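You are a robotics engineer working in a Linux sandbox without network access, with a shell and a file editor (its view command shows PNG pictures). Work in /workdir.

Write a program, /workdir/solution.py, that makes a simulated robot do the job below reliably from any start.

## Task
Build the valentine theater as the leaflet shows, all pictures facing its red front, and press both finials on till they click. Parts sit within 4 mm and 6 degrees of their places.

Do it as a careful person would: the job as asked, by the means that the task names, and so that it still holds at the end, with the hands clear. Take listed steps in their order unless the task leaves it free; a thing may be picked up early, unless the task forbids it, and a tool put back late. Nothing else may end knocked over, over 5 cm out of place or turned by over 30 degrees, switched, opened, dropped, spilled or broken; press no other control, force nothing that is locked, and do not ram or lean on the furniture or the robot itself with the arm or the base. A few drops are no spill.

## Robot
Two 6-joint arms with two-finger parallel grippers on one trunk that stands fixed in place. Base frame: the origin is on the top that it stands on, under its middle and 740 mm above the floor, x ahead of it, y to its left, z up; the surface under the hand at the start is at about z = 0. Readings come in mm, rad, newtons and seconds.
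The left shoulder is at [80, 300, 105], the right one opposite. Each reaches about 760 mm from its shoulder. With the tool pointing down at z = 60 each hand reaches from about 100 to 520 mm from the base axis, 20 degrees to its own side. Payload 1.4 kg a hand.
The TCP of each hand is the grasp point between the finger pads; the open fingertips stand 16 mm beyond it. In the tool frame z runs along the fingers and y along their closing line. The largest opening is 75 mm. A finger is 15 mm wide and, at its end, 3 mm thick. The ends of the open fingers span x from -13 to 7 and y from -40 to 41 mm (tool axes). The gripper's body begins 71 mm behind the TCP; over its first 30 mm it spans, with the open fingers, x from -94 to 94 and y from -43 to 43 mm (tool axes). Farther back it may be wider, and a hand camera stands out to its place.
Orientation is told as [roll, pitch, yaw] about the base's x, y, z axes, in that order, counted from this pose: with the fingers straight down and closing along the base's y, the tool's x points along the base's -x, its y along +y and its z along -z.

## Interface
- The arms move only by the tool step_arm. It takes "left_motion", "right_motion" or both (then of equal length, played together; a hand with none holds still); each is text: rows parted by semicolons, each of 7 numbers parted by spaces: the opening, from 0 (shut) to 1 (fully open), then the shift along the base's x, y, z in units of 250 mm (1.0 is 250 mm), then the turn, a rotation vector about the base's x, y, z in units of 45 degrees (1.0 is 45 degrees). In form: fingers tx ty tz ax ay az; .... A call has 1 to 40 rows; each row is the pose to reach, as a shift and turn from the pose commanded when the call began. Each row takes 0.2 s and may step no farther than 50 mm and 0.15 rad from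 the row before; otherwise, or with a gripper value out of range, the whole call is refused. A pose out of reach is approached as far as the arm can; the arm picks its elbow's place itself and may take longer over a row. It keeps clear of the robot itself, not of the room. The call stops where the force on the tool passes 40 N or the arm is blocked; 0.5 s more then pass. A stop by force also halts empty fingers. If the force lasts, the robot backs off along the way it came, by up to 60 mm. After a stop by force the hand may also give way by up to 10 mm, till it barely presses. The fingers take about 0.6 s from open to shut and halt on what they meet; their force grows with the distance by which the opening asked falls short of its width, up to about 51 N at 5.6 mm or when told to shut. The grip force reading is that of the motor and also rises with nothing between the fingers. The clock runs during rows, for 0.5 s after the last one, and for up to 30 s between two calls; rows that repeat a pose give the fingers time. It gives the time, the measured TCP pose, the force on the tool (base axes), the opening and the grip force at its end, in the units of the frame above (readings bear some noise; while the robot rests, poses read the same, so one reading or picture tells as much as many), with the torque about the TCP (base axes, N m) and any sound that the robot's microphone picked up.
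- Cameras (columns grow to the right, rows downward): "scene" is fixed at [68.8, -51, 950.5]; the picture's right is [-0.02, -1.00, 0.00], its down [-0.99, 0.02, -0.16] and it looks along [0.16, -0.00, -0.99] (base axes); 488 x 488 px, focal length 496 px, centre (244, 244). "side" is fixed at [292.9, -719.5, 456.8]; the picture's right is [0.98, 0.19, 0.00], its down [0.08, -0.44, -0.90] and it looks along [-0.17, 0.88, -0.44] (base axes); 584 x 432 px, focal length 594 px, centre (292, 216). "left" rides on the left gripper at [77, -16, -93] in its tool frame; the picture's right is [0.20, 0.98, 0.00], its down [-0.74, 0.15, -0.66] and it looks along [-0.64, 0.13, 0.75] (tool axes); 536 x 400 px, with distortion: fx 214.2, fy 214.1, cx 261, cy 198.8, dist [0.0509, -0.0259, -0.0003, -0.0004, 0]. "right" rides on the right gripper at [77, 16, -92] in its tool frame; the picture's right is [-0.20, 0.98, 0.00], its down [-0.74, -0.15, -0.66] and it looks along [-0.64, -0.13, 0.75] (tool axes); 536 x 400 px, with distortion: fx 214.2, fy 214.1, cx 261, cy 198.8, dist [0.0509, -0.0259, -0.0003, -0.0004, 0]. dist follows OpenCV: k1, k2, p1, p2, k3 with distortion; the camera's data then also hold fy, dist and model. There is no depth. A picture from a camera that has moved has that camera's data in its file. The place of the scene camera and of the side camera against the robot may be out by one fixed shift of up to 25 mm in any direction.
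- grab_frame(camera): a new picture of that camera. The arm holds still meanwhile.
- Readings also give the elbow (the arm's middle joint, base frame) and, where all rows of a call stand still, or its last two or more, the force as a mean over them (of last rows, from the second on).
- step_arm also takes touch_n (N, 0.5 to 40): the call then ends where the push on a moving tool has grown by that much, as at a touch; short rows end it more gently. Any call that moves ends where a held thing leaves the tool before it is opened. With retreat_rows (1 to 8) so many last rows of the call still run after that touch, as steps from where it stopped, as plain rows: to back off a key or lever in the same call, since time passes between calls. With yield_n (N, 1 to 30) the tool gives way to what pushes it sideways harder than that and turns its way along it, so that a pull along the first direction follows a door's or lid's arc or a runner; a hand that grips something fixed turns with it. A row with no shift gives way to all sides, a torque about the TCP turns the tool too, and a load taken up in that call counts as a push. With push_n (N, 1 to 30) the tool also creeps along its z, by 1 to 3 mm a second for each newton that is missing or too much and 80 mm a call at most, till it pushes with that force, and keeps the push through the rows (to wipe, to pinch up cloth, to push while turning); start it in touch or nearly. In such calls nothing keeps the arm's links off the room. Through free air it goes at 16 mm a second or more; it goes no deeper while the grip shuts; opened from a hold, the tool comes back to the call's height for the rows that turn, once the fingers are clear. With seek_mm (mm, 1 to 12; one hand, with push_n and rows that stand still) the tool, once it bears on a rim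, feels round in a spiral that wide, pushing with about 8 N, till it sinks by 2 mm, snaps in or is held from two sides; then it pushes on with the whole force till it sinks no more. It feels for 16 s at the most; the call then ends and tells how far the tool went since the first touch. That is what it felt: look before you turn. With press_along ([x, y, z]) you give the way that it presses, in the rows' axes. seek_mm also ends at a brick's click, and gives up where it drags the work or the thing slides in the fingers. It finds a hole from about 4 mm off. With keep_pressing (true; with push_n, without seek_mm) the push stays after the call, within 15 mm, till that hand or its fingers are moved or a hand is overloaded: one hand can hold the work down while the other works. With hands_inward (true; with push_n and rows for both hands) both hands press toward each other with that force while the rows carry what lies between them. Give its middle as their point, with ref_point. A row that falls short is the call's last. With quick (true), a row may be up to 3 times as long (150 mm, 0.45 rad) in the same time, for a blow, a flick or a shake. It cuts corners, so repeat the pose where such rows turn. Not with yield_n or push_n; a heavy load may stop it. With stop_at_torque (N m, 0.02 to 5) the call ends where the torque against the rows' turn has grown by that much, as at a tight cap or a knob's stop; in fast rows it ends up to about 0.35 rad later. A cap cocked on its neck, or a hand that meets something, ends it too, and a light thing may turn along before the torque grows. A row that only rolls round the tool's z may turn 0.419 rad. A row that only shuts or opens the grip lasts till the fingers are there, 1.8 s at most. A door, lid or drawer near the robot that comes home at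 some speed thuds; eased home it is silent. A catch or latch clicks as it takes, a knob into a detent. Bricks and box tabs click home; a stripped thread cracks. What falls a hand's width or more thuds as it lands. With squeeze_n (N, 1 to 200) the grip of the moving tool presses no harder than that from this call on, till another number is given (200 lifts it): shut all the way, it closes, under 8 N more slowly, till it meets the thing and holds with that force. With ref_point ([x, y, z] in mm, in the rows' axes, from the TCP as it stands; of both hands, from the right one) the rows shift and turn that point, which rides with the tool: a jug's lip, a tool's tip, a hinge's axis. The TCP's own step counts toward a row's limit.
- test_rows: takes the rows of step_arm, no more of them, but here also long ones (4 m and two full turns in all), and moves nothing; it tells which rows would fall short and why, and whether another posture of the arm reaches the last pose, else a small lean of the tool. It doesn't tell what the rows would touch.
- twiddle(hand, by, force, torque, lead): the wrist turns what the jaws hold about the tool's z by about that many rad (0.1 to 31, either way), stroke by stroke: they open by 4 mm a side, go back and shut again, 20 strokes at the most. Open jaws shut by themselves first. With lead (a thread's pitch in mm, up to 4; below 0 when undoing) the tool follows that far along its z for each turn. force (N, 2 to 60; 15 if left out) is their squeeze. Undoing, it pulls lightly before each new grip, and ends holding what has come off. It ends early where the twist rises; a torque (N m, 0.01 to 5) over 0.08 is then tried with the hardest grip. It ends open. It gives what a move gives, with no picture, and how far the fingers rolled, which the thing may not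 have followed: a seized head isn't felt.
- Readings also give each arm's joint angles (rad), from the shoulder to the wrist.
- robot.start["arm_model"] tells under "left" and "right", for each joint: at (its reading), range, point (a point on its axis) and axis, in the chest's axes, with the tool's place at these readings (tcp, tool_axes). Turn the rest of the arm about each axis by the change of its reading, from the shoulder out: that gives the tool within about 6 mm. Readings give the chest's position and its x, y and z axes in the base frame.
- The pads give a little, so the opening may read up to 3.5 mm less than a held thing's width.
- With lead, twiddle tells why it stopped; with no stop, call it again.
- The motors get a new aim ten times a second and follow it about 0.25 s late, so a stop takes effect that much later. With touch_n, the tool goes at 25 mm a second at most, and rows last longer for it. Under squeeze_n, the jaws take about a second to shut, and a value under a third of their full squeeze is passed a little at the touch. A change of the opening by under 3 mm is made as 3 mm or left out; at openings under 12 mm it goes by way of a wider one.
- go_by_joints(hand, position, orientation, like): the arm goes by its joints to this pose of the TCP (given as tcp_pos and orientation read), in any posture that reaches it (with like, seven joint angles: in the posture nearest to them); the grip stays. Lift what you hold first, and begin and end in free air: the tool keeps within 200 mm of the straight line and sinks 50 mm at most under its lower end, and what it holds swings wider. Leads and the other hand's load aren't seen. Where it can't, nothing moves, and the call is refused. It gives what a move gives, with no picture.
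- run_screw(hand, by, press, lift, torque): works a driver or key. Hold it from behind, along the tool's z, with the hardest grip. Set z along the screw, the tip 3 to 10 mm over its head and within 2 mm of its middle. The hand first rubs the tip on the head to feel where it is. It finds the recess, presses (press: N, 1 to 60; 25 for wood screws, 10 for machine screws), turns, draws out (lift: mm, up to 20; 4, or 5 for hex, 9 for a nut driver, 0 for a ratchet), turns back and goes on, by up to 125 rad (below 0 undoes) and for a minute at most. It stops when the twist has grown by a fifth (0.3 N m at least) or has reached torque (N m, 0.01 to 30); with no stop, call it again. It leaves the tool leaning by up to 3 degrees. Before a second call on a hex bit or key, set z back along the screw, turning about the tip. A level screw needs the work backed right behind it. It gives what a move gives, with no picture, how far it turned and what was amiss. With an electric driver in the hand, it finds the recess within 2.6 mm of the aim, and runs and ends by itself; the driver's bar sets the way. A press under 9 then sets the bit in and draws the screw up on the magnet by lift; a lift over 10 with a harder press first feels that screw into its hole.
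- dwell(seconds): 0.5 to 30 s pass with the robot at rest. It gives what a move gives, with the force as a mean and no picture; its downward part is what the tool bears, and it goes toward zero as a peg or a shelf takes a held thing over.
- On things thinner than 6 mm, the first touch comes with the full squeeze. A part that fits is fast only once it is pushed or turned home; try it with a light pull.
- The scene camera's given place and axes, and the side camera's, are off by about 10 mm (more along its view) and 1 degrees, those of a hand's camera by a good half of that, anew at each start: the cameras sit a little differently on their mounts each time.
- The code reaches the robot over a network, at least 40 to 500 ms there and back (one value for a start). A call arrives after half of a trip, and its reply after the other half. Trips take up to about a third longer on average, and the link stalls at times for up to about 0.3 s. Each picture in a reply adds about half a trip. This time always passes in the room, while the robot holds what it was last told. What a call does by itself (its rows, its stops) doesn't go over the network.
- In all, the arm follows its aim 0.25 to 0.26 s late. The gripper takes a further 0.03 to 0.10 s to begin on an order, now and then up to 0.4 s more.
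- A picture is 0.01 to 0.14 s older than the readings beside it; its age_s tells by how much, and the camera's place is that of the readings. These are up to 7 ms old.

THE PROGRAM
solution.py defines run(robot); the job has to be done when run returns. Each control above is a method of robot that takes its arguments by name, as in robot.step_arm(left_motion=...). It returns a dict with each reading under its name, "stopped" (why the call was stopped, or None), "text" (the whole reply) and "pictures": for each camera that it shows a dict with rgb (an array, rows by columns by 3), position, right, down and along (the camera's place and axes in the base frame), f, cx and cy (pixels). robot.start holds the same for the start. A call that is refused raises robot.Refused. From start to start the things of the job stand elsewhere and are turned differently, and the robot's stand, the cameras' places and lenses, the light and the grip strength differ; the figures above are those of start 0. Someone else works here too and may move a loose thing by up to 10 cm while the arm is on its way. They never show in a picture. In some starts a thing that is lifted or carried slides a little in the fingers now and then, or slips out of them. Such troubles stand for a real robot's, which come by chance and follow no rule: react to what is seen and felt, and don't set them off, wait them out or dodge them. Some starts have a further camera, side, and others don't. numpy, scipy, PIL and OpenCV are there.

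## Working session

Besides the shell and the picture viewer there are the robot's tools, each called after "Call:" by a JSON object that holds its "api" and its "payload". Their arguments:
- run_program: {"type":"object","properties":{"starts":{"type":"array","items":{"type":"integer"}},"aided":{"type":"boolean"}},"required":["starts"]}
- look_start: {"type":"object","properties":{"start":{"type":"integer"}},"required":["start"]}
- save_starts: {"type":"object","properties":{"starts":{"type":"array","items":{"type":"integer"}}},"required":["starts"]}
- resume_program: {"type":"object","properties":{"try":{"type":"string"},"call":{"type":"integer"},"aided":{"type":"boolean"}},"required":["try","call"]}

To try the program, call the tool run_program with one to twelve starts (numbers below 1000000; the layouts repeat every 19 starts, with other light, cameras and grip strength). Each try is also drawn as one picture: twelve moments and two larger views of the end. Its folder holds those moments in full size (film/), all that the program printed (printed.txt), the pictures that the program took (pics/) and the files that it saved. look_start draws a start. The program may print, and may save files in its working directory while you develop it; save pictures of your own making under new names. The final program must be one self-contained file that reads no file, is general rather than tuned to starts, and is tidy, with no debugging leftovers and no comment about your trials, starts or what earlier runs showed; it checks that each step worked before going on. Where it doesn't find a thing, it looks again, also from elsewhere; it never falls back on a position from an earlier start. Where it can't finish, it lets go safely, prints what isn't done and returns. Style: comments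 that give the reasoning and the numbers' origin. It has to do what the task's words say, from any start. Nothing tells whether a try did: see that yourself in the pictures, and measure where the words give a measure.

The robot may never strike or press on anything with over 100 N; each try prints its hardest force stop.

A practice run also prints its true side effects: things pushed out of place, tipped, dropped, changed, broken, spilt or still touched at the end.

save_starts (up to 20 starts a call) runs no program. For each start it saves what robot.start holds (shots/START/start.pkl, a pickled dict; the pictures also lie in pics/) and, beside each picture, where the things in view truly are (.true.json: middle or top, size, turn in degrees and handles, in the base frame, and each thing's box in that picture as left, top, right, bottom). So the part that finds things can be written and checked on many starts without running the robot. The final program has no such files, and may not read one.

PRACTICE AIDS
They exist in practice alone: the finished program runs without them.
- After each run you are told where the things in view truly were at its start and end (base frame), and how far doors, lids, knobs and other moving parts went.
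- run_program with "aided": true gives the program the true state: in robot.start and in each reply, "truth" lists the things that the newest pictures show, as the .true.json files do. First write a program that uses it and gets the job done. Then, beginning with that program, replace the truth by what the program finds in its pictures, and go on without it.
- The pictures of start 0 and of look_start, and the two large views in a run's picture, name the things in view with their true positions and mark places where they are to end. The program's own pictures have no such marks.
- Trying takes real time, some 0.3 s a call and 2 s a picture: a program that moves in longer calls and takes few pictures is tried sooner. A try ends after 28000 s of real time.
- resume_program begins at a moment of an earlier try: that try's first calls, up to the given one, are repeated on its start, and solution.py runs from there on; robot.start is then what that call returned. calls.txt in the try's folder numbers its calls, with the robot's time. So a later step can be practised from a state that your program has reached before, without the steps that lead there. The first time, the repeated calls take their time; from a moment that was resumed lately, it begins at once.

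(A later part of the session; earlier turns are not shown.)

```bash
cd /workdir && cat src/e_belief.py src/c_vision.py
```

```text
# ---------------------------------------------------------------- what is known, and how well

SLACK = spread(0.6, 0.13)  # what the model of an arm's errors leaves unexplained in a new posture


class Belief:
    """A Kalman filter.  Each entry has six degrees of freedom, and is a pose or a list of six numbers:
    a thing's or a fixed camera's pose (a held part's in the tool frame), and for each hand its base, the
    offsets of its joints, its camera's mount and its slack (a twist of the tool)."""

    def __init__(self):
        self.value, self.span, self.cov = {}, {}, np.zeros((0, 0))
        self.holder = {}  # part -> the hand that it rides with
        self.angles, self.opening, self.play = {}, {}, dict(left=0.0, right=0.0)
        self.rng = np.random.default_rng(0)

    def set(self, name, value, cov):
        """Starts an entry afresh, unrelated to the others."""
        if name not in self.span:
            self.span[name] = slice(len(self.cov), len(self.cov) + 6)
            self.cov = np.pad(self.cov, (0, 6))
        s = self.span[name]
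        self.value[name] = np.array(value, float)
        self.cov[s, :] = self.cov[:, s] = 0
        self.cov[s, s] = cov

    def loosen(self, names, cov):
        """These things may have moved as one, by a twist with this spread: a held part about the pads, others
        about the first one's origin."""
        pivot = PADS if names[0] in self.holder else self.value[names[0]][:3, 3]
        G = np.zeros((len(self.cov), 6))
        for name in names:
            G[self.span[name]] = carry(self.value[name][:3, 3] - pivot)
        self.cov = self.cov + G @ cov @ G.T

    def strain(self, hand):
        """A push bends the arm beyond its motors, which the readings don't show."""
        self.cov[self.span[hand + ' slack'], self.span[hand + ' slack']] += SLACK

    def changed(self, values, change):
        return {name: (nudge if v.ndim == 2 else np.add)(v, change[self.span[name]]) for name, v in values.items()}

    def read_arm(self, hand, angles, opening):
        """Takes a hand's new readings.  Its slack is kept over a short way and forgotten over a long one."""
        step = angles - self.angles.get(hand, angles)
        self.angles[hand], self.opening[hand] = angles, opening
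        self.play[hand] = float(np.clip(self.play[hand] - 0.5 * step[0], -0.0013, 0.0013))  # the first joint's backlash
        if hand + ' slack' in self.span:
            kept, s = math.exp(-norm(step) / 0.35), self.span[hand + ' slack']
            self.value[hand + ' slack'] *= kept
            self.cov[s, :] *= kept
            self.cov[:, s] *= kept
            self.cov[s, s] += (1 - kept ** 2) * SLACK

    def error(self, hand, angles):
        """By how much the true angles exceed the read ones."""
        return self.value[hand + ' joints'] + Links(self.value[hand + ' base'], angles).sag() + np.eye(6)[0] * self.play[hand]

    def links(self, hand):
        return Links(self.value[hand + ' base'], self.angles[hand] + self.error(hand, self.angles[hand]))

    def tool(self, hand):
        return nudge(self.links(hand).tool(), self.value[hand + ' slack'])

    def angles_for(self, hand, T):
        """The angles that the motors read when the tool truly is at T."""
        q = solve(self.value[hand + ' base'], T)
        return q - self.error(hand, q - self.value[hand + ' joints'])

    def rider(self, name):
        """The hand that a part or a camera rides with, if any."""
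        return self.holder.get(name) or next((hand for hand in SIDE if name == hand + ' camera'), None)

    def pose(self, name):
        hand = self.rider(name)
        return self.tool(hand) @ self.value[name] if hand else self.value[name]

    def tool_rows(self, hand):
        """How the state twists the tool."""
        rows, links = np.zeros((6, len(self.cov))), self.links(hand)
        rows[:, self.span[hand + ' base']] = carry(links.tcp - self.value[hand + ' base'][:3, 3])
        rows[:, self.span[hand + ' joints']] = links.jacobian()
        rows[:, self.span[hand + ' slack']] = np.eye(6)
        return rows

    def rows(self, name):
        """How the state twists a thing or a camera."""
        rows, hand = np.zeros((6, len(self.cov))), self.rider(name)
        R = self.tool(hand)[:3, :3] if hand else np.eye(3)
        rows[:, self.span[name]] = both(R)
        return rows + carry(R @ self.value[name][:3, 3]) @ self.tool_rows(hand) if hand else rows

    def doubt(self, name):
        rows = self.rows(name)
        return rows @ self.cov @ rows.T

    def put(self, part, T, cov):
        """The part now stands by itself at T."""
        self.holder.pop(part, None)
        self.set(part, T, cov)

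    def sunk(self, part, held, mm):
        """How a part sits in the fingers after sliding straight down from the pose held."""
        return shift(*-mm * self.tool(self.holder[part])[2, :3]) @ held

    def forget(self, part):
        self.holder.pop(part, None)
        self.value.pop(part, None)

    def things(self):
        return [name for name in SHAPES if name in self.value]

    def bodies(self, camera):
        """All that this camera may see: name -> (solids, pose)."""
        bodies = {name: (SHAPES[name].solids, self.pose(name)) for name in self.things()}
        for hand in SIDE:
            if hand + ' base' in self.value:
                links, tool = self.links(hand), self.tool(hand)
                for side in (-1, 1):
                    bodies[f'{hand} finger {side}'] = (FINGERS[side], tool @ shift(0, side * self.opening[hand] / 2, 0))
                bodies[hand + ' palm'] = (PALM if camera == hand + ' camera' else PALM + STALK, tool)
                for link, start in (('upper', links.shoulder), ('fore', links.elbow), ('last', links.wrist)):
                    bodies[f'{hand} {link}'] = (LINK_SOLIDS[link], pose(getattr(links, link), start))
        return bodies

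    def edges(self, view, names):
        """The named things' edges in a view, and how the state moves each of their points."""
        view.T = self.pose(view.name)
        bodies = self.bodies(view.name)
        E = Edges(view, bodies, names)
        J = -E.moves(view.T[:3, 3]) @ self.rows(view.name)
        for name in set(E.body):
            if name in self.span:
                moves = E.moves(bodies[name][1][:3, 3])[E.body == name] @ self.rows(name)
            else:  # a finger
                hand = name.split()[0]
                moves = E.moves(self.tool(hand)[:3, 3])[E.body == name] @ self.tool_rows(hand)
            J[E.body == name] += moves
        # A point is good to 0.45 px; the points of one edge share 0.2 px and 0.12 mm of bias besides.
        E.weight = 1 / (0.45 ** 2 + np.bincount(E.line)[E.line] * (0.2 ** 2 + (0.12 * view.f[0] / E.z) ** 2))
        return E, J

    @staticmethod
    def refine(sets, change, mean, cov, widths):
        """Gauss-Newton from change on, under the prior (mean, cov).  sets: edges, their rows, the points to use."""
        for width in widths:
            H, pull = np.zeros(cov.shape), np.zeros(len(cov))
            for E, J, used in sets:
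                offset, merit = E.pick(J @ change, width)
                weighted = J.T * (merit * E.weight * used)
                H, pull = H + weighted @ J, pull + weighted @ (offset - J @ mean)
            after = np.linalg.solve(np.eye(len(cov)) + cov @ H, cov)
            change = mean + after @ pull
        return change, (after + after.T) / 2

    def catch(self, views, names, unsure):
        """A first, wide-reaching fit: in each view the camera by the things that are known well, then the
        unsure things by themselves.  Gives the change of state and leaves the filter as it was."""
        before, cov, total = self.value, self.cov, np.zeros(len(self.cov))
        for view in views:
            E, J = self.edges(view, names)
            doubt = np.sqrt(((J @ cov) * J).sum(1))
            if len(doubt) < 8 or np.percentile(doubt, 98) < 1.0:
                continue
            E.match(np.clip(3 * np.percentile(doubt, 98), 5, 45))
            change = np.zeros(len(cov))
            for used in (~np.isin(E.body, unsure), np.isin(E.body, unsure)):
                i = np.flatnonzero(used)
                if len(i) < 8:
                    continue
                guess = change
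                if np.percentile(((J[i] @ cov) * J[i]).sum(1), 90) > 1:
                    guess = change + E.search(i, J[i], J[i] @ change, cov, self.rng)
                guess, after = self.refine([(E, J, used)], guess, change, cov, (1.5, 1.0))
                if E.pick(J @ guess, 1.5)[1][i].mean() > 0.3:
                    change, cov = guess, 0.97 * after + 0.03 * cov * (np.abs(J @ guess).max() > 8)
            total += change
            self.value = self.changed(before, total)
        self.value = before
        return total

    def see(self, views, unsure=(), names=None):
        """Learns from pictures that were taken with nothing moving.  Gives, for each thing and each camera, how
        well its edges were met (0 to 1; a right fit has over 0.5) and how many points told so."""
        names = names or self.things()
        before, total = self.value, self.catch(views, names, unsure)
        for _ in range(4):
            self.value = self.changed(before, total)
            sets = [(E, J) for E, J in (self.edges(view, names) for view in views) if len(J)]
            for E, J in sets:
                E.match(3)
            change, cov = self.refine([(E, J, 1) for E, J in sets], 0 * total, -total, self.cov, (1.6, 1.2, 0.9, 0.8))
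            total = total + change
            if all(np.percentile(np.abs(J @ change), 97) < 0.8 for E, J in sets):
                break
        self.value, self.cov = self.changed(before, total), cov
        merits = {name: [] for name in [*names, *[view.name for view in views]]}
        for E, J in sets:
            merit = E.pick(J @ change, 1.0)[1]
            merits[E.view.name] += list(merit)
            for name in set(E.body):
                merits[name] += list(merit[E.body == name])
        return {name: (float(np.mean(m)) if m else 0.0, len(m)) for name, m in merits.items()}


# ---------------------------------------------------------------- pictures
# Picture points (uv) are counted from the optical centre and free of distortion, until pixels are read.

class View:
    """One picture, and where its camera is believed to be (T: the axes right, down and along)."""

    def __init__(self, name, picture):
        self.name = name
        self.image = np.ascontiguousarray(picture['rgb'], np.float32) / 128
        # The darkest twentieth of a well-lit picture is under 70.  In an overexposed one light colours merge.
        self.gain = max(1.0, np.percentile(picture['rgb'], 5) / 70)
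        self.f = np.array([picture['f'], picture.get('fy', picture['f'])], float)
        self.centre = np.array([picture['cx'], picture['cy']], float) - 0.5
        self.dist = np.array(picture.get('dist', np.zeros(5)), float)
        U, _, V = np.linalg.svd(np.array([picture['right'], picture['down'], picture['along']], float).T)
        self.T = pose(U @ V, picture['position'])

    def project(self, points):
        local = (np.asarray(points, float) - self.T[:3, 3]) @ self.T[:3, :3]
        return local[..., :2] / np.maximum(local[..., 2:], 1e-3) * self.f, local[..., 2]

    def pixels(self, uv):
        x, y = uv[..., 0] / self.f[0], uv[..., 1] / self.f[1]
        k1, k2, p1, p2, k3 = self.dist[:5]
        r2 = np.minimum(x * x + y * y, 2.9)  # beyond the picture's corners the polynomial would fold back
        gain = 1 + r2 * (k1 + r2 * (k2 + r2 * k3))
        return np.stack([x * gain + 2 * p1 * x * y + p2 * (r2 + 2 * x * x),
                         y * gain + 2 * p2 * x * y + p1 * (r2 + 2 * y * y)], -1) * self.f + self.centre

    def inside(self, uv, rim=1):
        p = self.pixels(uv)
        return ((p > rim) & (p < np.array(self.image.shape[1::-1]) - 1 - rim)).all(-1)

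    def read(self, uv):
        p = self.pixels(uv).astype(np.float32)
        return cv2.remap(self.image, p[..., 0], p[..., 1], cv2.INTER_LINEAR, borderMode=cv2.BORDER_REPLICATE)


def cast(view, uv, bodies):
    """Depth, colour and the body's number (-1: nothing, -2: unpainted) along the rays through uv.
    bodies: name -> (solids, pose)."""
    rays = np.c_[uv / view.f, np.ones(len(uv))] @ view.T[:3, :3].T
    depth, owner = np.full(len(uv), np.inf), np.full(len(uv), -1)
    colour = np.tile(np.array(COLOURS['room'], float), (len(uv), 1))
    u, v = np.ascontiguousarray(uv.T)
    for number, (solids, T) in enumerate(bodies.values()):
        eye = (view.T[:3, 3] - T[:3, 3]) @ T[:3, :3]
        for solid in solids:
            corners, z = view.project(apply(T, solid.points))
            if z.max() < 5:
                continue
            low, high = corners.min(0), corners.max(0)
            i = np.flatnonzero((u >= low[0]) & (u <= high[0]) & (v >= low[1]) & (v <= high[1]) | (z.min() < 5))
            if not len(i):
                continue
            normals = solid.normals @ T[:3, :3].T
            slope = rays[i] @ normals.T
            facing = slope < -1e-9
            reach = -(solid.normals @ eye + solid.offsets) / np.where(facing, slope, np.maximum(slope, 1e-9))
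            entries = np.where(facing, reach, -np.inf)
            face, entry = entries.argmax(1), entries.max(1)
            hit = (entry > 5) & (entry < np.where(facing, np.inf, reach).min(1)) & (entry < depth[i])
            depth[i[hit]], owner[i[hit]] = entry[hit], (number if solid.painted else -2)
            colour[i[hit]] = (solid.colours * (0.7 + 0.3 * normals[:, 2:]))[face[hit]]  # the light comes from above
    return depth, colour, owner


HALF = 10  # a profile across an edge has this many half-pixel steps to each side
WINDOW = np.exp(-0.5 * ((np.arange(2 * HALF - 1) - HALF + 1) / 4.8) ** 2).astype(np.float32)


class Edges:
    """Points on the edges of the named bodies that should show in a view, each with the colour steps that the
    model expects across it."""

    def __init__(self, view, bodies, names, spacing=6.0):
        self.view = view
        A, B, body = self.segments(view, bodies, names)
        (a, za), (b, zb) = view.project(A), view.project(B)
        length = np.linalg.norm(b - a, axis=1)
        count = np.where(length > 1.5, np.maximum(1, length // spacing), 0).astype(int)
        line = np.repeat(np.arange(len(a)), count)
        s = (np.arange(len(line)) - np.repeat(np.cumsum(count) - count, count) + 0.5) / count[line]
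        uv = a[line] + (b - a)[line] * s[:, None]
        s = s * za[line] / (s * za[line] + (1 - s) * zb[line])  # the same share, in space
        z = za[line] + (zb - za)[line] * s
        across = (b - a)[line, ::-1] * [-1, 1] / length[line, None]
        i = np.flatnonzero(view.inside(uv, 4))
        depth = cast(view, np.r_[uv[i] + 0.02 * across[i], uv[i] - 0.02 * across[i]], bodies)[0]
        i = i[depth.reshape(2, -1).max(0) > z[i] - 0.4]
        steps = (np.arange(2 * HALF) - HALF + 0.5) / 2
        depth, colour, owner = cast(view, (uv[i, None] + across[i, None] * steps[:, None]).reshape(-1, 2), bodies)
        depth, owner = depth.reshape(-1, 2 * HALF), owner.reshape(-1, 2 * HALF)
        jumps = np.diff(np.log(np.minimum(colour * view.gain, 255) + 25).reshape(-1, 2 * HALF, 3), axis=1)
        # Leave out edges without contrast, those in a crowd, and those that run close behind another thing's outline.
        behind = ((owner != body[line[i], None]) & (depth < z[i, None] - 4))[:, HALF - 5:HALF + 5].any(1)
        sizes = np.linalg.norm(jumps, axis=2)
        keep = (sizes[:, HALF - 1] > 0.13) & ((sizes > 0.1).sum(1) < 5) & ~(owner == -2).any(1) & ~behind
        i, self.contrast = i[keep], sizes[keep, HALF - 1]
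        self.uv, self.across, self.line, self.z = uv[i], across[i], line[i], z[i]
        self.body = np.array(list(bodies))[body[self.line]]
        self.points = A[self.line] + (B - A)[self.line] * s[i, None]
        template = gaussian_filter1d(jumps[keep], 2.0, axis=1, mode='constant')  # the lenses blur by about a pixel
        self.template = template / np.sqrt((template ** 2).sum(2) @ WINDOW)[:, None, None]
        # How many pixels each point goes across its edge for a millimetre along each axis.
        self.pull = np.c_[self.across * view.f, -(self.across * self.uv).sum(1)] / self.z[:, None] @ view.T[:3, :3].T

    @staticmethod
    def segments(view, bodies, names):
        """The ends and body numbers of the edges that face the camera, cut off 30 mm before it."""
        rows = [np.zeros((0, 7))]
        for number, (name, (solids, T)) in enumerate(bodies.items()):
            eye = (view.T[:3, 3] - T[:3, 3]) @ T[:3, :3]
            for solid in solids if name in names else ():
                shown = (solid.normals @ eye + solid.offsets > 0)[solid.edges[:, 2:]].sum(1)
                ends = apply(T, solid.points)[solid.edges[shown == 1 if solid.smooth else shown >= 1, :2]]
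                rows.append(np.c_[ends.reshape(-1, 6), np.full(len(ends), number)])
        rows = np.concatenate(rows)
        rows = rows[np.maximum(view.project(rows[:, :3])[1], view.project(rows[:, 3:6])[1]) > 31]
        A, B = rows[:, :3], rows[:, 3:6]
        za, zb = view.project(A)[1][:, None], view.project(B)[1][:, None]
        cut = A + (B - A) * (30 - za) / (zb - za + 1e-9)
        return np.where(za < 30, cut, A), np.where(zb < 30, cut, B), rows[:, 6].astype(int)

    def moves(self, origin):
        """How far each point goes across its edge for a twist about origin."""
        return np.c_[self.pull, np.cross(self.points - origin, self.pull)]

    def match(self, reach):
        """Finds, up to reach pixels to either side of each point, the places that look like its edge."""
        k = self.middle = int(2 * reach) + 2
        steps = (np.arange(2 * (HALF + k)) - HALF - k + 0.5) / 2
        line = self.uv[:, None] + self.across[:, None] * steps[:, None]
        along = self.across[:, None, ::-1] * [1, -1]
        real = sum(self.view.read(line + along * o) for o in range(-2, 3)) / 5
        level = gaussian_filter1d(real, 4.0, axis=1)[:, HALF:HALF + 2 * k + 1] + 0.2
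        real = gaussian_filter1d(np.diff(real, axis=1), 1.2, axis=1)
        windows = np.lib.stride_tricks.sliding_window_view
        dots = np.einsum('nsck,nkc->nsc', windows(real, len(WINDOW), axis=1), (self.template * WINDOW[:, None]).astype(np.float32))
        energy = (windows(real ** 2, len(WINDOW), axis=1) @ WINDOW / level ** 2).sum(2)
        # The likeness is taken on relative steps, which light and colour cast don't change; the place on the
        # plain ones, which don't draw it toward the dark side.
        likeness = (dots / level).sum(2) / np.sqrt(energy + 0.06 ** 2) * self.view.inside(line[:, HALF:HALF + 2 * k + 1])
        d = dots.sum(2)
        before, here, after = d[:, :-2], d[:, 1:-1], d[:, 2:]
        self.merit = np.pad((here > before) & (here >= after), ((0, 0), (1, 1))) * (likeness > 0.35) * likeness ** 2
        self.offset = np.tile((np.arange(2 * k + 1) - k) / 2, (len(d), 1))
        self.offset[:, 1:-1] += np.clip(0.25 * (after - before) / np.maximum(2 * here - before - after, 1e-6), -0.25, 0.25)

    def pick(self, expected, width):
        """Each point's best match within about width of the expected offset: its offset, and its merit (0 to 1)."""
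        merit = self.merit * np.exp(-0.5 * ((self.offset - expected[:, None]) / width) ** 2)
        return self.offset[np.arange(len(merit)), merit.argmax(1)], merit.max(1)

    def search(self, i, J, start, cov, rng):
        """The change of state, likely under cov, that lays most of the points i on matching edges.  J tells how
        the state moves them, start their offsets so far.  Random guesses, ever closer round the best ones."""
        values, vectors = np.linalg.eigh(cov)
        L = vectors * np.sqrt(np.maximum(values, 0))
        _, sizes, V = np.linalg.svd(J @ L / math.sqrt(len(J)), full_matrices=False)
        sizes = sizes[:int(np.clip((sizes > 0.4).sum(), 1, 8))]
        L = L @ V[:len(sizes)].T
        guesses = np.r_[np.zeros((1, len(sizes))), 1.2 * rng.normal(size=(3000, len(sizes)))]
        width = max(1.0, 0.22 * sizes[0])
        every = slice(None, None, 1 + len(i) // 400)
        for _ in range(6):
            table = gaussian_filter1d(self.merit[i[every]], 2 * width, axis=1, mode='constant') * 5 * width
            table -= table.mean(1, keepdims=True)
            column = np.rint(2 * (guesses @ (J[every] @ L).T + start[every])).astype(int) + self.middle
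            gain = table[np.arange(len(table)), np.clip(column, 0, 2 * self.middle)].mean(1) - 0.003 * (guesses ** 2).sum(1)
            guesses = np.repeat(guesses[np.argsort(-gain)[:24]], 40, 0)
            guesses[1:] += rng.normal(size=guesses[1:].shape) * np.minimum(0.5 * width / sizes, 0.6)
            width = max(0.8, 0.7 * width)
        return L @ guesses[0]


def overhead(view, z, xs, ys, step):
    """The picture redrawn as a map of the level z; rows go along x and columns along y."""
    X, Y = np.meshgrid(np.arange(*xs, step), np.arange(*ys, step), indexing='ij')
    uv, depth = view.project(np.stack([X, Y, np.full(X.shape, z)], -1))
    return view.read(uv) * (view.inside(uv) & (depth > 0))[..., None], X, Y


def red_plates(view, z, size, xs, ys, count):
    """The poses, best first, at which a level red plate of this size may lie at the height z."""
    image, X, Y = overhead(view, z, xs, ys, 3.0)
    r, g, b = np.moveaxis(image + 0.05, -1, 0)
    red = np.clip((r / np.maximum(g, b) - 1.4) / 0.4, 0, 1).astype(np.float32)  # the paint has 2, wood 1.25
    u, v = np.meshgrid(*[np.arange(-135, 136, 3.0)] * 2, indexing='ij')
    best, turn = np.full(red.shape, -1.0), np.zeros(red.shape)
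    for degrees in range(-90, 90, 3):
        c, s = math.cos(degrees * DEG), math.sin(degrees * DEG)
        out = np.maximum(np.abs(c * u + s * v) - size[0] / 2, np.abs(c * v - s * u) - size[1] / 2)
        plate, rim = out < 0, (out > 3) & (out < 18)
        score = cv2.filter2D(red, -1, (plate / plate.sum() - rim / rim.sum()).astype(np.float32), borderType=cv2.BORDER_CONSTANT)
        turn[score > best] = degrees
        best = np.maximum(best, score)
    found = []
    while len(found) < count and best.max() > 0.25:
        i = np.unravel_index(best.argmax(), best.shape)
        found.append(pose(rz(turn[i]), (X[i], Y[i], 0)))
        best[np.hypot(X - X[i], Y - Y[i]) < 45] = 0
    return found


def hue(rgb):
    """What is left of a colour without its brightness."""
    logs = np.log(np.asarray(rgb, np.float32) + 12)
    return logs - logs.mean(-1, keepdims=True)


def bare(view, points, bodies):
    """Whether the bare board or table should show in line with each of these points, and the colour there."""
    uv, depth = view.project(points)
    _, colour, owner = cast(view, uv, bodies)
    return np.isin(owner, [k for k, name in enumerate(bodies) if name in ('board', 'room')]) & view.inside(uv) & (depth > 0), colour


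def cover(view, bodies, solids, colour, rests, middle, radius, step):
    """How much of a loose thing's outline shows its colour instead of the ground's (-1 to 1), for each of the
    poses that it can rest in, shifted over a square grid round middle.  bodies is all else, which may hide it
    or have its colour."""
    z = apply(rests[0], np.concatenate([solid.points for solid in solids]))[:, 2].mean()
    rim = int(max(np.abs(solid.points).max() for solid in solids) * 1.7 / step) + 2
    n = int(radius / step) + rim
    image, X, Y = overhead(view, z, *[(c - n * step, c + (n + 0.5) * step) for c in middle[:2]], step)
    ground, expected = bare(view, np.c_[X.ravel(), Y.ravel(), np.full(X.size, z)], bodies)
    ground, expected = ground.reshape(X.shape), hue(expected).reshape(image.shape)
    change, wanted = hue(128 * image) - expected, hue(COLOURS[colour]) - expected
    change -= np.median(change[ground], axis=0) if ground.any() else 0  # the camera's colour cast
    share = (change * wanted).sum(-1) / np.maximum((wanted ** 2).sum(-1), 1e-3)
    astray = np.linalg.norm(change - share[..., None] * wanted, axis=-1) > 0.2
    # The ground stays under a share of 0.15, and in a pale picture the thing has 0.5.  Glints on the gold are
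    # up to 9 mm wide and have the ground's hue; what may be one counts half.
    evidence = (np.clip((share - 0.27) / 0.12, -1, 1) * ~astray * ground).astype(np.float32)
    filled = cv2.morphologyEx(evidence, cv2.MORPH_CLOSE, cv2.getStructuringElement(cv2.MORPH_ELLIPSE, (1 + 2 * round(5 / step),) * 2))
    evidence = np.maximum(evidence, np.minimum(filled, 0.5)) * ground
    eye, outlines = view.T[:3, 3] - (*middle[:2], 0), np.zeros((len(rests), 2 * rim + 1, 2 * rim + 1), np.float32)
    for rest, outline in zip(rests, outlines):
        for solid in solids:
            rays = apply(rest, solid.points) - eye
            flat = (eye[:2] + rays[:, :2] * (z - eye[2]) / np.minimum(rays[:, 2:], -1)) / step + rim
            cv2.fillConvexPoly(outline, cv2.convexHull(np.rint(16 * flat[:, ::-1]).astype(np.int32)), 1, shift=4)
    return np.array([cv2.filter2D(evidence, -1, outline)[rim:-rim, rim:-rim] for outline in outlines]) / max(1, outlines[0].sum())
```

```bash
cd /workdir && cat src/a_geom.py src/b_model.py src/j_grasps.py
```

```text
"""Builds the valentine theater.

The arms' readings are off by millimetres and degrees, and the parts fit with about 0.4 mm to a side.  So all
is measured by eye: a model of the kit is laid over the edges in every picture, and one Kalman filter learns
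from that where the parts are and how each arm errs.  What is left over is found by feel.

Lengths are in mm.  Places are told in the board's frame: the origin on the table under the board's middle,
x from the red front toward the leaflet, y to the left, z up.  A part's own frame has its origin in the middle
of its foot, and the board's axes when it stands with its picture to the front.
"""
import contextlib
import copy
import itertools
import math

import cv2
import numpy as np
from scipy.ndimage import gaussian_filter1d
from scipy.spatial import ConvexHull
from scipy.spatial.transform import Rotation

# ---------------------------------------------------------------- poses
# A pose is a 4 x 4 matrix; a twist is a shift and a rotation vector, six numbers.

DEG = math.pi / 180
DOWN = np.diag([-1.0, 1.0, -1.0])  # the tool's axes with the fingers straight down


def rot(vector):
    return cv2.Rodrigues(np.asarray(vector, float))[0]


def rx(degrees):
    return rot([degrees * DEG, 0, 0])


def ry(degrees):
    return rot([0, degrees * DEG, 0])


def rz(degrees):
    return rot([0, 0, degrees * DEG])


def pose(R=None, at=(0, 0, 0)):
    T = np.eye(4)
    if R is not None:
        T[:3, :3] = R
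    T[:3, 3] = at
    return T


def shift(x, y, z):
    return pose(None, (x, y, z))


def inv(T):
    return pose(T[:3, :3].T, -T[:3, :3].T @ T[:3, 3])


def apply(T, points):
    return np.asarray(points, float) @ T[:3, :3].T + T[:3, 3]


def nudge(T, twist):
    """T shifted, and turned about its own origin."""
    return pose(rot(twist[3:]) @ T[:3, :3], T[:3, 3] + twist[:3])


def gap(A, B):
    """The twist that nudges B onto A."""
    return np.r_[A[:3, 3] - B[:3, 3], Rotation.from_matrix(A[:3, :3] @ B[:3, :3].T).as_rotvec()]


def carry(arm):
    """Turns a twist about one point into the twist about a second point, which lies at arm from the first."""
    M = np.eye(6)
    M[:3, 3:] = [[0, arm[2], -arm[1]], [-arm[2], 0, arm[0]], [arm[1], -arm[0], 0]]
    return M


def both(R):
    """Turns a twist's two halves by R."""
    return np.kron(np.eye(2), R)


def spread(mm, degrees):
    """The covariance of a twist with these standard deviations (one for all axes, or three)."""
    return np.diag(np.r_[np.ones(3) * mm, np.ones(3) * degrees * DEG] ** 2)


def heading(T):
    return math.atan2(T[1, 0], T[0, 0]) / DEG


def norm(vector):
    return float(np.linalg.norm(vector))


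# ---------------------------------------------------------------- the kit and the hand
# Sizes were measured by fitting these shapes to many close views.  Colours need only be about right: they
# tell which way an edge's contrast goes.

COLOURS = dict(table=(158, 147, 130), room=(165, 158, 143), paper=(210, 201, 180), black=(80, 77, 73),
               board=(196, 172, 132), holder=(178, 155, 118), stage=(200, 160, 114), slot=(122, 94, 70),
               red=(172, 77, 78), hole=(85, 58, 54), wall=(248, 229, 196), hearts=(227, 199, 186),
               groove=(95, 86, 75), peg=(215, 160, 100), gold=(165, 127, 65), heart=(227, 193, 112),
               rim=(200, 188, 170), back=(175, 150, 122), pink=(235, 188, 180), yellow=(215, 188, 105),
               curtain=(155, 72, 74), blue=(150, 190, 212), green=(112, 143, 108),
               cat=(218, 202, 185), cut=(160, 148, 132), dress=(172, 80, 90))


class Solid:
    """The convex hull of some points.  Without a colour it only hides what is behind it.  Of a smooth one
    just the outline shows.  xp='red' paints the face that looks along +x, yn='red' the one along -y."""

    def __init__(self, points, colour, smooth=False, edges=True, **faces):
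        self.points = np.array(points, float)
        hull = ConvexHull(self.points)
        _, first, face = np.unique(np.round(hull.equations, 4) + 0.0, axis=0, return_index=True, return_inverse=True)
        self.normals, self.offsets = hull.equations[first, :3], hull.equations[first, 3]
        self.smooth, self.painted = smooth, colour is not None
        self.colours = np.tile(np.array(COLOURS[colour or 'black'], float), (len(first), 1))
        for (axis, sign), paint in faces.items():
            self.colours[self.normals[:, 'xyz'.index(axis)] * (1 if sign == 'p' else -1) > 0.9] = COLOURS[paint]
        face = face.ravel()
        found = [(*np.delete(corners, k), face[i], face[j]) for i, corners in enumerate(hull.simplices)
                 for k, j in enumerate(hull.neighbors[i]) if face[i] < face[j]]
        self.edges = np.array(found if edges and self.painted else [], int).reshape(-1, 4)  # 2 points, 2 faces


def box(xs, ys, zs, colour, **more):
    return Solid([(x, y, z) for x in xs for y in ys for z in zs], colour, **more)


def lathe(profile, colour, x=0, y=0, sides=16):
    """An upright round solid from (radius, height) pairs."""
    turns = np.arange(sides) * 2 * math.pi / sides
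    return Solid([(x + r * math.cos(a), y + r * math.sin(a), z) for r, z in profile for a in turns], colour, smooth=True)


def cutout(outline, colour, xs=(-1.5, 1.5), **more):
    """A convex piece of sheet, or of the print on it, from its (y, z) outline."""
    return Solid([(x, y, z) for y, z in outline for x in xs], colour, **more)


class Shape:
    """What a thing looks like (solids), and the boxes (x, y and z ranges) that the arms keep clear of."""

    def __init__(self, solids, *boxes):
        self.solids = solids
        self.boxes = np.array(boxes, float).reshape(-1, 3, 2)
        grids = [np.meshgrid(*[np.linspace(a, b, 2 + int((b - a) / 16)) for a, b in ranges]) for ranges in self.boxes]
        self.cloud = np.concatenate([np.stack(g, -1).reshape(-1, 3) for g in grids]) if 0 < self.boxes.size < 20 else None


BOARD_TOP, SLOT_FLOOR, STAGE_TOP, WALL_TOP, ROOF_TOP = 6.0, 12.0, 26.0, 134.3, 138.8
MIDDLE, WALL_Y, PEG_Y, GROOVE_STEP = 10.1, 63.5, 66.1, 22.0  # of the built theater
BALL_Z = 24.4  # the middle of a finial's ball
RACK = dict(pink=-25, yellow=13, curtain=51, blue=89, green=127)  # x of the cards' holders, which are at y = -195
CARDS = ('blue', 'yellow', 'green', 'pink', 'curtain')  # the leaflet's steps 3 to 7, from the back to the front


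def stage_shape():
    # The top edges are rounded, so the slots' rims show 0.8 mm under the top.
    z, y0, y1, x0, x1 = (SLOT_FLOOR, 25.2), 56.64, 70.36, -51.9, 72.1
    return Shape([box((-86, 82), (-82, 82), (BOARD_TOP, SLOT_FLOOR), 'stage'),
                  box((-72, x1), (-y1, y1), (BOARD_TOP, SLOT_FLOOR + 0.05), 'slot', edges=False),
                  box((x0, x1), (-y0, y0), z, 'stage', yp='slot', yn='slot'),
                  box((x1, 82), (-y1, y1), z, 'stage', xn='slot'),
                  box((x0, 82), (y1, 82), z, 'stage', yn='slot'),
                  box((x0, 82), (-82, -y1), z, 'stage', yp='slot'),
                  box((-86, x0), (-18.5, 82), z, 'red', yn='hole', xp='hole'),
                  box((-86, x0), (-82, -41.5), z, 'red', yp='hole', xp='hole'),
                  box((-86, -71.85), (-41.5, -18.5), z, 'red', xp='hole'),
                  box((-68.3, x0), (-41.5, -18.5), z, 'red', xn='hole')],
                 ((-86, 82), (-82, 82), (BOARD_TOP, STAGE_TOP)))


def board_shape():
    solids = [box((-160, 160), (-300, 300), (0, BOARD_TOP), 'board')]
    for s in (-1, 1):
        solids += [box((37, 107), (y + 7.8 * s, y + 15.6 * s), (BOARD_TOP, 16.7), 'holder') for y in (150, 230)]
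        solids += [box((x + 2.1 * s, x + 8.1 * s), (y - 11, y + 11), (BOARD_TOP, 18.1), 'holder')
                   for x in RACK.values() for y in (-240, -150)]
        solids += [box((-100 + 2.1 * s, -100 + 8.1 * s), (y - 14, y + 14), (BOARD_TOP, 16), 'holder', edges=False)
                   for y in (-188, -262)]
    holders = [((37, 107), (y - 16, y + 16), (0, 17)) for y in (150, 230)] + [((-108, -92), (y - 14, y + 14), (0, 16)) for y in (-188, -262)]
    holders += [((x - 8, x + 8), (y - 11, y + 11), (0, 18)) for x in RACK.values() for y in (-240, -150)]
    return Shape(solids, ((-160, 160), (-300, 300), (0, BOARD_TOP)), *holders)


def wall_shape():
    cuts = [-61.9] + [k * GROOVE_STEP + s * 1.68 for k in range(-2, 3) for s in (-1, 1)] + [61.9]
    ribs = [box(cuts[2 * k:2 * k + 2], (-6.44, -0.8), (15, 122.3), 'wall',
                xn='groove' if k > 0 else 'wall', xp='groove' if k < 5 else 'wall') for k in range(6)]
    return Shape(ribs + [box((-61.9, 61.9), (-0.8, 6.72), (0, 122.3), 'wall', yp='hearts', yn='groove'),
                         box((-61.9, 61.9), (-6.44, -0.8), (0, 15), 'wall', zp='groove'),
                         lathe([(3.55, 122.3), (3.55, 136.5), (2.8, 138.8), (1.2, 140)], 'peg', y=2.6)],
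                 ((-62, 62), (-6.5, 6.5), (0, 122)), ((-3.5, 3.5), (-1, 6), (122, 140)))


def roof_shape():
    z = (4.45, 20)
    return Shape([box((-65.9, 65.9), (-80.2, 80.2), (0, 4.45), 'red'),
                  box((-8.9, 8.9), (10.3, 30.1), z, 'red', yn='hole'), box((-8.9, 8.9), (-30.1, -10.3), z, 'red', yp='hole'),
                  box((1.9, 8.9), (-10.3, 10.3), z, 'red', xn='hole'), box((-8.9, -1.9), (-10.3, 10.3), z, 'red', xp='hole'),
                  box((-1.9, 1.9), (-10.3, 10.3), (4.45, 4.6), 'hole', edges=False)]
                 + [lathe([(4.36, 3), (4.36, 4.47)], 'slot', y=y) for y in (-66.2, 66.2)],
                 ((-66, 66), (-80, 80), (0, 4.5)), ((-9, 9), (-30, 30), (4.5, 20.5)))


def card_shape(colour):
    return Shape([box((-1.5, 1.5), (-62, 62), (0, 108.1), 'rim', xn=colour, xp='back')], ((-1.5, 1.5), (-62, 62), (0, 108)))


def finial_shape():
    ball = [(9.95 * math.sin(a), BALL_Z - 9.95 * math.cos(a)) for a in np.radians(np.arange(30, 180, 20))]
    return Shape([lathe(ball, 'gold'), lathe([(8, 0), (8, 13), (5.3, 17)], 'gold')],
                 ((-7, 7), (-7, 7), (0, 15)), ((-9.5, 9.5), (-9.5, 9.5), (15, 34)))


def cat_shape():
    def mirrored(*half):
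        return [(s * y, z) for y, z in half for s in (-1, 1)]

    sheet = (mirrored((11, 0), (11, 18.9)), mirrored((4.9, 18.9), (4.9, 29)), mirrored((7, 29), (10, 32), (9.2, 45)),
             mirrored((9.2, 45), (11.4, 49.5), (8.3, 58)), mirrored((7.4, 58), (7.4, 67)),
             [(9.6, 66.5), (9, 71.5), (2, 74.5), (-6, 74), (-11.2, 70), (-9.5, 67)], [(-8, 29), (-12, 30), (-13.3, 36), (-9, 38)])
    printed = ((mirrored((6.5, 30.2), (8.9, 33), (8, 45)), 'dress'), (mirrored((8, 45), (10.1, 49.3), (7.3, 56.5), (4.5, 58)), 'dress'),
               (mirrored((5.9, 40.7), (5.9, 50.2)), 'cat'), (mirrored((1.3, 50.2), (4.2, 58.1)), 'cat'),
               ([(8.3, 67.8), (7, 71.5), (1, 73.2), (-5.5, 72.6), (-9.7, 70), (-9, 68.8)], 'dress'))
    return Shape([cutout(piece, 'cut', xn='cat', xp='back') for piece in sheet]
                 + [cutout(piece, colour, (-1.52 - 0.01 * k, -1.5)) for k, (piece, colour) in enumerate(printed)],
                 ((-1.5, 1.5), (-11.4, 11.4), (0, 75)))


def heart_shape():
    lobe = [(11.7 + 13.1 * math.cos(a), 45.2 + 13.1 * math.sin(a)) for a in np.radians(np.linspace(-43, 150, 10))] + [(0, 14)]
    return Shape([cutout([(-10, 0), (10, 0), (10, 25), (-10, 25)], 'heart')]
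                 + [cutout([(s * y, z) for y, z in lobe], 'heart') for s in (-1, 1)],
                 ((-1.5, 1.5), (-10, 10), (0, 26)), ((-1.5, 1.5), (-25, 25), (26, 58.5)))


SHAPES = dict(board=board_shape(), stage=stage_shape(), wall_a=wall_shape(), wall_b=wall_shape(), roof=roof_shape(),
              finial_a=finial_shape(), finial_b=finial_shape(), cat=cat_shape(), heart=heart_shape(),
              **{colour: card_shape(colour) for colour in CARDS})
# The table, the room's wall behind the leaflet, and the cloth to the left of the board.
SHAPES['room'] = Shape([box((-450, 420), (-700, 700), (-20, 0), 'table', edges=False)],
                       ((-900, 900), (-900, 900), (-50, 0)), ((400, 450), (-900, 900), (0, 900)),
                       ((-140, 160), (335, 540), (0, 55)), ((330, 375), (-215, 215), (0, 265)))
# The leaflet, in a frame whose x runs up its slope.
SHAPES['leaflet'] = Shape([box((0, 325), (-210, 210), (-3, 0), 'paper', edges=False)], ((0, 327), (-220, 220), (-40, 2)))
LEAFLET = pose(ry(-54.2), (168, 0, 0))

PADS = np.array([0, 0, 5.0])  # the middle between the pads, in the tool frame
# A finger's cross-sections in the tool frame: z, then its x range, then its y range outward from the pad.
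FINGER = np.array([(13.6, -6, 6.5, -0.2, 2.3), (-13.7, -28, 7.1, 0.5, 6.8), (-32, -43.7, 7.2, 1.4, 14.4),
                   (-53.4, -90, 7.3, 2.3, 23.2)])


def finger_solids(side):
    return [Solid([(x, side * y, z) for z, *ranges in FINGER[k:k + 2] for x in ranges[:2] for y in ranges[2:]], 'black')
            for k in range(3)] + [box((-95, 8), (side * 2, side * 26), (-72, -52), None)]


def finger_cloud():
    """Points on the finger that lies on the tool's +y side."""
    points = []
    for z in (15.5, 9, 2, -5, -13, -22, -32, -42, -52, -62):
        back, front, inner, outer = (np.interp(-z, -FINGER[:, 0], FINGER[:, k]) for k in range(1, 5))
        points += [(x, y, z) for x in np.linspace(back, front, 2 + int((front - back) / 14)) for y in (inner, outer)]
    return np.array(points)


FINGERS = {side: finger_solids(side) for side in (-1, 1)}
FINGER_CLOUD = finger_cloud()
PALM = [box((-94, 8), (-47, 47), (-90, -59), None), box((-88, -12), (-31, 31), (-200, -90), None)]
STALK = [Solid([(x + a, y + b, z + c) for x, y, z, r in ((-15, 0, -127, 6), (82, 0, -112, 28))
                for a in (-r, r) for b in (-r, r) for c in (-r, r)], None)]
# Balls (x, y, z, radius) round the rails, the motor and the camera's stalk.
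PALM_BALLS = np.array([(x, y, -75, 16) for x in (-78, -55, -32, -9) for y in (-31, -10, 10, 31)]
                      + [(-44, 0, -105, 33), (-44, 0, -135, 33), (-80, 0, -103, 19), (10, 0, -123, 13), (40, 0, -118, 16)], float)



# ---------------------------------------------------------------- how to hold each part

LYING = 84.4  # a finial's tilt on its side, from its ball's and its foot's radius


def slant(closing, tilt, roll=0):
    """The tool's axes.  At closing 0 the fingers shut along y; tilt leans them toward +x, roll toward +y."""
    return rz(closing) @ ry(-tilt) @ rx(roll) @ DOWN


class Grasp:
    """A way to hold a part: the tool's pose in the part's frame, what lies between the pads, and how wide the
    fingers go on and off it.  The spot comes to lie past the TCP by deep; the pads' middle is at 5 mm.
    With short, the part is let go that far above its seat.  A rough grasp only serves to move it elsewhere."""

    def __init__(self, R, spot, width, opening, cost=0.0, squeeze=200, deep=5, short=0, rough=False):
        self.T = pose(R, np.array(spot) - deep * R[:, 2])
        self.spot, self.width, self.opening, self.cost = spot, width, opening, cost
        self.squeeze, self.short, self.rough = squeeze, short, rough


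def grasps(part):
    """The arms get a tool no higher than 170 mm unless it is tilted, so most grasps are.  Plates are held by
    their faces, near the top, the tool tilted in their plane."""
    along_x, along_y = (90, -90), (0, 180)
    if part.startswith('wall'):
        return [Grasp(slant(c, tilt), (x, 0, 106), 13, 34, abs(x) / 100 + abs(tilt - 40) / 200) for c in along_y
                for tilt in range(10, 80, 10) for x in (-20, 0, 20)]
    if part in CARDS:
        # Where the hand would meet a wall, the grooves guide the card down the last bit by themselves.
        return [Grasp(slant(c, tilt), (0, y, z), 3, 15, abs(y) / 100 + (0.5 + short / 100) * (short > 0), short=short) for c in along_x
                for tilt in range(25, 70, 3) for y in range(-39, 40, 13) for z, short in ((98, 0), (98, 14), (86, 28))]
    if part == 'roof':
        return ([Grasp(slant(c, tilt), (0, y, 20), 18, 42, abs(y) / 100) for c in along_x for tilt in range(10, 60, 6) for y in (-18, 0, 18)]
                + [Grasp(slant(c, tilt), (0, 0, 20), 60, OPEN, 0.4) for c in along_y for tilt in range(10, 60, 6)])
    if part == 'heart':
        return [Grasp(slant(c, tilt), (0, y, z), 3, 20, 0.1 * (y != 0) + abs(tilt - 40) / 300) for c in along_x
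                for tilt in range(15, 95, 10) for y, z in ((0, 43), (-15, 46), (15, 46))]
    if part == 'cat':
        # In its slot it stands too near the roof for a finger behind it, so it has to be held by its edges there.
        return ([Grasp(slant(c, tilt), (0, 0, z), 22, 42, squeeze=25) for c in along_y for tilt in range(35, 80, 5) for z in (49.5, 68)]
                + [Grasp(slant(c, tilt), (0, 0, 64), 3, 18) for c in along_x for tilt in range(-10, 70, 10)])
    # A finial is held at the fingers' ends, or these would meet the board beside one that lies.  Where there is
    # little room, a lying one is taken askew, which turns it a bit, or from end to end.
    ball, tilts = (0, 0, BALL_Z), (-15, 0, 12, 24, 36)
    return ([Grasp(slant(c, tilt), ball, 20, 36, abs(abs(tilt) - 35) / 200, deep=9) for c in range(0, 360, 15) for tilt in range(25, 130, 10)]
            + [Grasp(ry(-LYING) @ slant(c + askew, tilt, roll), ball, 20, 29 + abs(askew) / 5, (abs(askew) + abs(roll)) / 100,
                     deep=9 + abs(tilt) / 15 + abs(roll) / 5, rough=True)
               for c in along_y for askew in range(-45, 46, 15) for tilt in tilts for roll in ((-12, 0, 12) if abs(tilt) < 13 else (0,))]
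            + [Grasp(ry(-LYING) @ slant(c + askew, tilt), (0, 0, 17), 34, 45, 0.4 + abs(askew) / 50, deep=9 + abs(tilt) / 15, rough=True)
               for c in along_x for askew in (-12, 0, 12) for tilt in tilts])


def from_above(T):
    """The tool's poses on its way down to T, and up from it."""
    return [shift(0, 0, z) @ T for z in (26, 13, 0)]


def withdrawal(T):
    """The tool's poses on its way off a seated part."""
    return [shift(0, 0, 24 * share) @ T @ shift(0, 0, -20 * share) for share in (0, 0.3, 0.6, 1)]


def lying(degrees):
    """A finial on its side, its ball toward this heading and its middle over the origin."""
    return pose(rz(degrees) @ ry(LYING), (0, 0, BOARD_TOP + 9.6)) @ shift(0, 0, -17)


def off_board(point):
    """How far a point lies beyond the board's edge; below 0 on the board."""
    return float((np.abs(point[:2]) - (160, 300)).max())


class Planner:
    """Chooses hands and grasps so that a part gets to its place, which it enters from above."""
    FORK = 10  # the opening for pushing: two points of touch steer better than one

    def __init__(self, belief, part, place):
        self.belief, self.part, self.grasps = belief, part, grasps(part)
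        self.spaces, self.known = {}, {}
        self.seats, self.rise = place.poses(), place.rise
        self.others = Blocks([(belief.pose(name), ranges) for name in belief.things() if name != part
                              for ranges in SHAPES[name].boxes[name in ('room', 'board'):]])  # all but the ground

    def grade(self, hand, opening, tools, top):
        """From 0 (won't do) to 2 (joints and fingers have all the room that they need); top need only be reached."""
        key = (hand, opening, len(tools), *np.round(np.ravel([top, tools[0]]), 1))  # a round part's seats and grasps repeat
            if key[:2] not in self.spaces:
                self.spaces[key[:2]] = Space(self.belief, hand, opening, without=(self.part, OTHER[hand]))
            space = self.spaces[key[:2]]
            high = leeway(solve(space.base, top) - self.belief.value[hand + ' joints'])
            free, clear = space.rating(tools) if high > 0 else (0, 0)
            self.known[key] = (min(free / 0.3, high / 0.3, 1) + min(clear / 8, 1)) * (free > 0 and clear > 1.5)

    def best_seat(self, hand, grasp):
        """The grade of the seat that this hand reaches best with this grasp, and its number."""
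        grades = [self.grade(hand, grasp.opening, withdrawal(shift(0, 0, grasp.short) @ T), shift(0, 0, self.rise) @ T)
                  for T in (seat @ grasp.T for seat in self.seats)]
        return max(grades), int(np.argmax(grades))

    def reach(self, hand, grasp, P):
        """The grade for taking the part at P, or for putting it down there; lower if the hand's camera can't see it."""
        tools = from_above(P @ grasp.T)
        grade = self.grade(hand, grasp.opening, tools, tools[0])
        if grade > 0:
            eye = apply(tools[1], self.belief.value[hand + ' camera'][:3, 3])
            grade *= 0.7 if self.others.distance(np.linspace(eye, apply(P, grasp.spot), 16)[:-2]).min() < 4 else 1
        return grade

    def best(self, P, grades):
        """The best (worth, hand, grasp) for reaching the part at P, among grasps that have these other grades."""
        plans = [(0, None, None)]
        for hand in SIDE:
            for k in np.flatnonzero(grades[hand]):
                pair = self.reach(hand, self.grasps[k], P), grades[hand][k]
                if pair[0] > 0:
                    plans.append((1 + min(pair) + 0.2 * max(pair) - self.grasps[k].cost, hand, self.grasps[k]))
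        return max(plans, key=lambda plan: plan[0])

    def rests(self):
        """Other places where the part could be put down for a while.  A finial gets room to roll a little."""
        rng, now, rolls = self.belief.rng, self.belief.pose(self.part), self.part.startswith('finial')
        if self.part in ('cat', 'heart'):
            yield from (shift(x, y, BOARD_TOP) for x in RACK.values() for y in (-150, -240))
        for _ in range(30000 * self.part.startswith(('wall', 'finial', 'roof'))):
            turn = rng.uniform(0, 360)
            P = shift(*rng.uniform((-150, -290), (150, 290)), 0) @ (lying(turn) if rolls else pose(rz(turn), (0, 0, BOARD_TOP)))
            cloud = apply(P, SHAPES[self.part].cloud)
            if ((np.abs(cloud[:, :2]) < np.subtract((152, 292), 10 * rolls)).all() and norm(P[:2, 3] - now[:2, 3]) < 400
                    and self.others.distance(cloud).min() > 14 + 10 * rolls):
                yield P

    def plan(self):
        """The hand and grasp to pick the part up with, and where to put it down and take it anew if no grasp
        serves both where it is and at its seat.  None if that can't be done either."""
        now = self.belief.pose(self.part)
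        seating = {hand: [0 if grasp.rough else self.best_seat(hand, grasp)[0] for grasp in self.grasps] for hand in SIDE}
        worth, hand, grasp = self.best(now, seating)
        if worth > 0:
            return hand, grasp, None
        picking = {hand: np.array([self.reach(hand, grasp, now) for grasp in self.grasps]) for hand in SIDE}
        best = (0,)
        for number, rest in enumerate(self.rests() if np.any(list(picking.values())) else ()):
            if best[0] > max(0, 3 - number / 300) or number > 1500:
                break
            first = self.best(rest, picking)
            if first[0] > best[0]:
                best = max(best, (min(first[0], self.best(rest, seating)[0]), *first[1:], rest), key=lambda plan: plan[0])
        return best[1:] or None

    def sweep(self):
        """For a finial that can't be taken where it is: a hand, and the tool's poses that push it to more room."""
        rng, P = self.belief.rng, self.belief.pose(self.part)
        cloud, middle = apply(P, SHAPES[self.part].cloud), apply(P, (0, 0, 17))
        middle[2] = 9.6 + BOARD_TOP * (off_board(middle) < 0)
        tips, least, best = hand_balls('left', self.FORK)[:2 * len(FINGER_CLOUD), :3], min(9, self.others.distance(middle[None])[0] - 1), (0,)
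        for _ in range(6000):
            way, length = rz(rng.uniform(0, 360))[:, 0], rng.uniform(20, 120)
            track = middle + np.outer(np.linspace(0, length, 13), way)
            low, high = self.others.distance(track[-1] + np.array([(0, 0, 0), (0, 0, 70)]))
            worth = min(low, 35) + min(high, 100) / 2 - length / 20
            if worth < best[0] or self.others.distance(track).min() < least or off_board(track[-1]) * np.sign(off_board(middle)) < 15:
                continue
            R = slant(rng.uniform(0, 360), rng.uniform(-15, 35), rng.uniform(-35, 35))
            T = pose(R, middle - R @ (0, 0, 10))
            ends = apply(T, tips)
            T = shift(0, 0, middle[2] - 6.6 - ends[:, 2].min()) @ T  # the fingertips 3 mm over the ground
            behind = (cloud @ way).min() - (ends[ends[:, 2] < ends[:, 2].min() + 18] @ way).max()
            tools = from_above(shift(*(behind - 5) * way) @ T) + [shift(*(behind * way + point - middle)) @ T for point in track[1:]]
            tools.append(shift(0, 0, 26) @ shift(*-3 * way) @ tools[-1])
            for hand in SIDE:
                if self.grade(hand, self.FORK, tools, tools[0]) > 0.6:
                    best = worth, hand, tools
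        if best[0] == 0:
            raise Trouble(f'no hand can get at the {self.part}')
        return best[1:]
```

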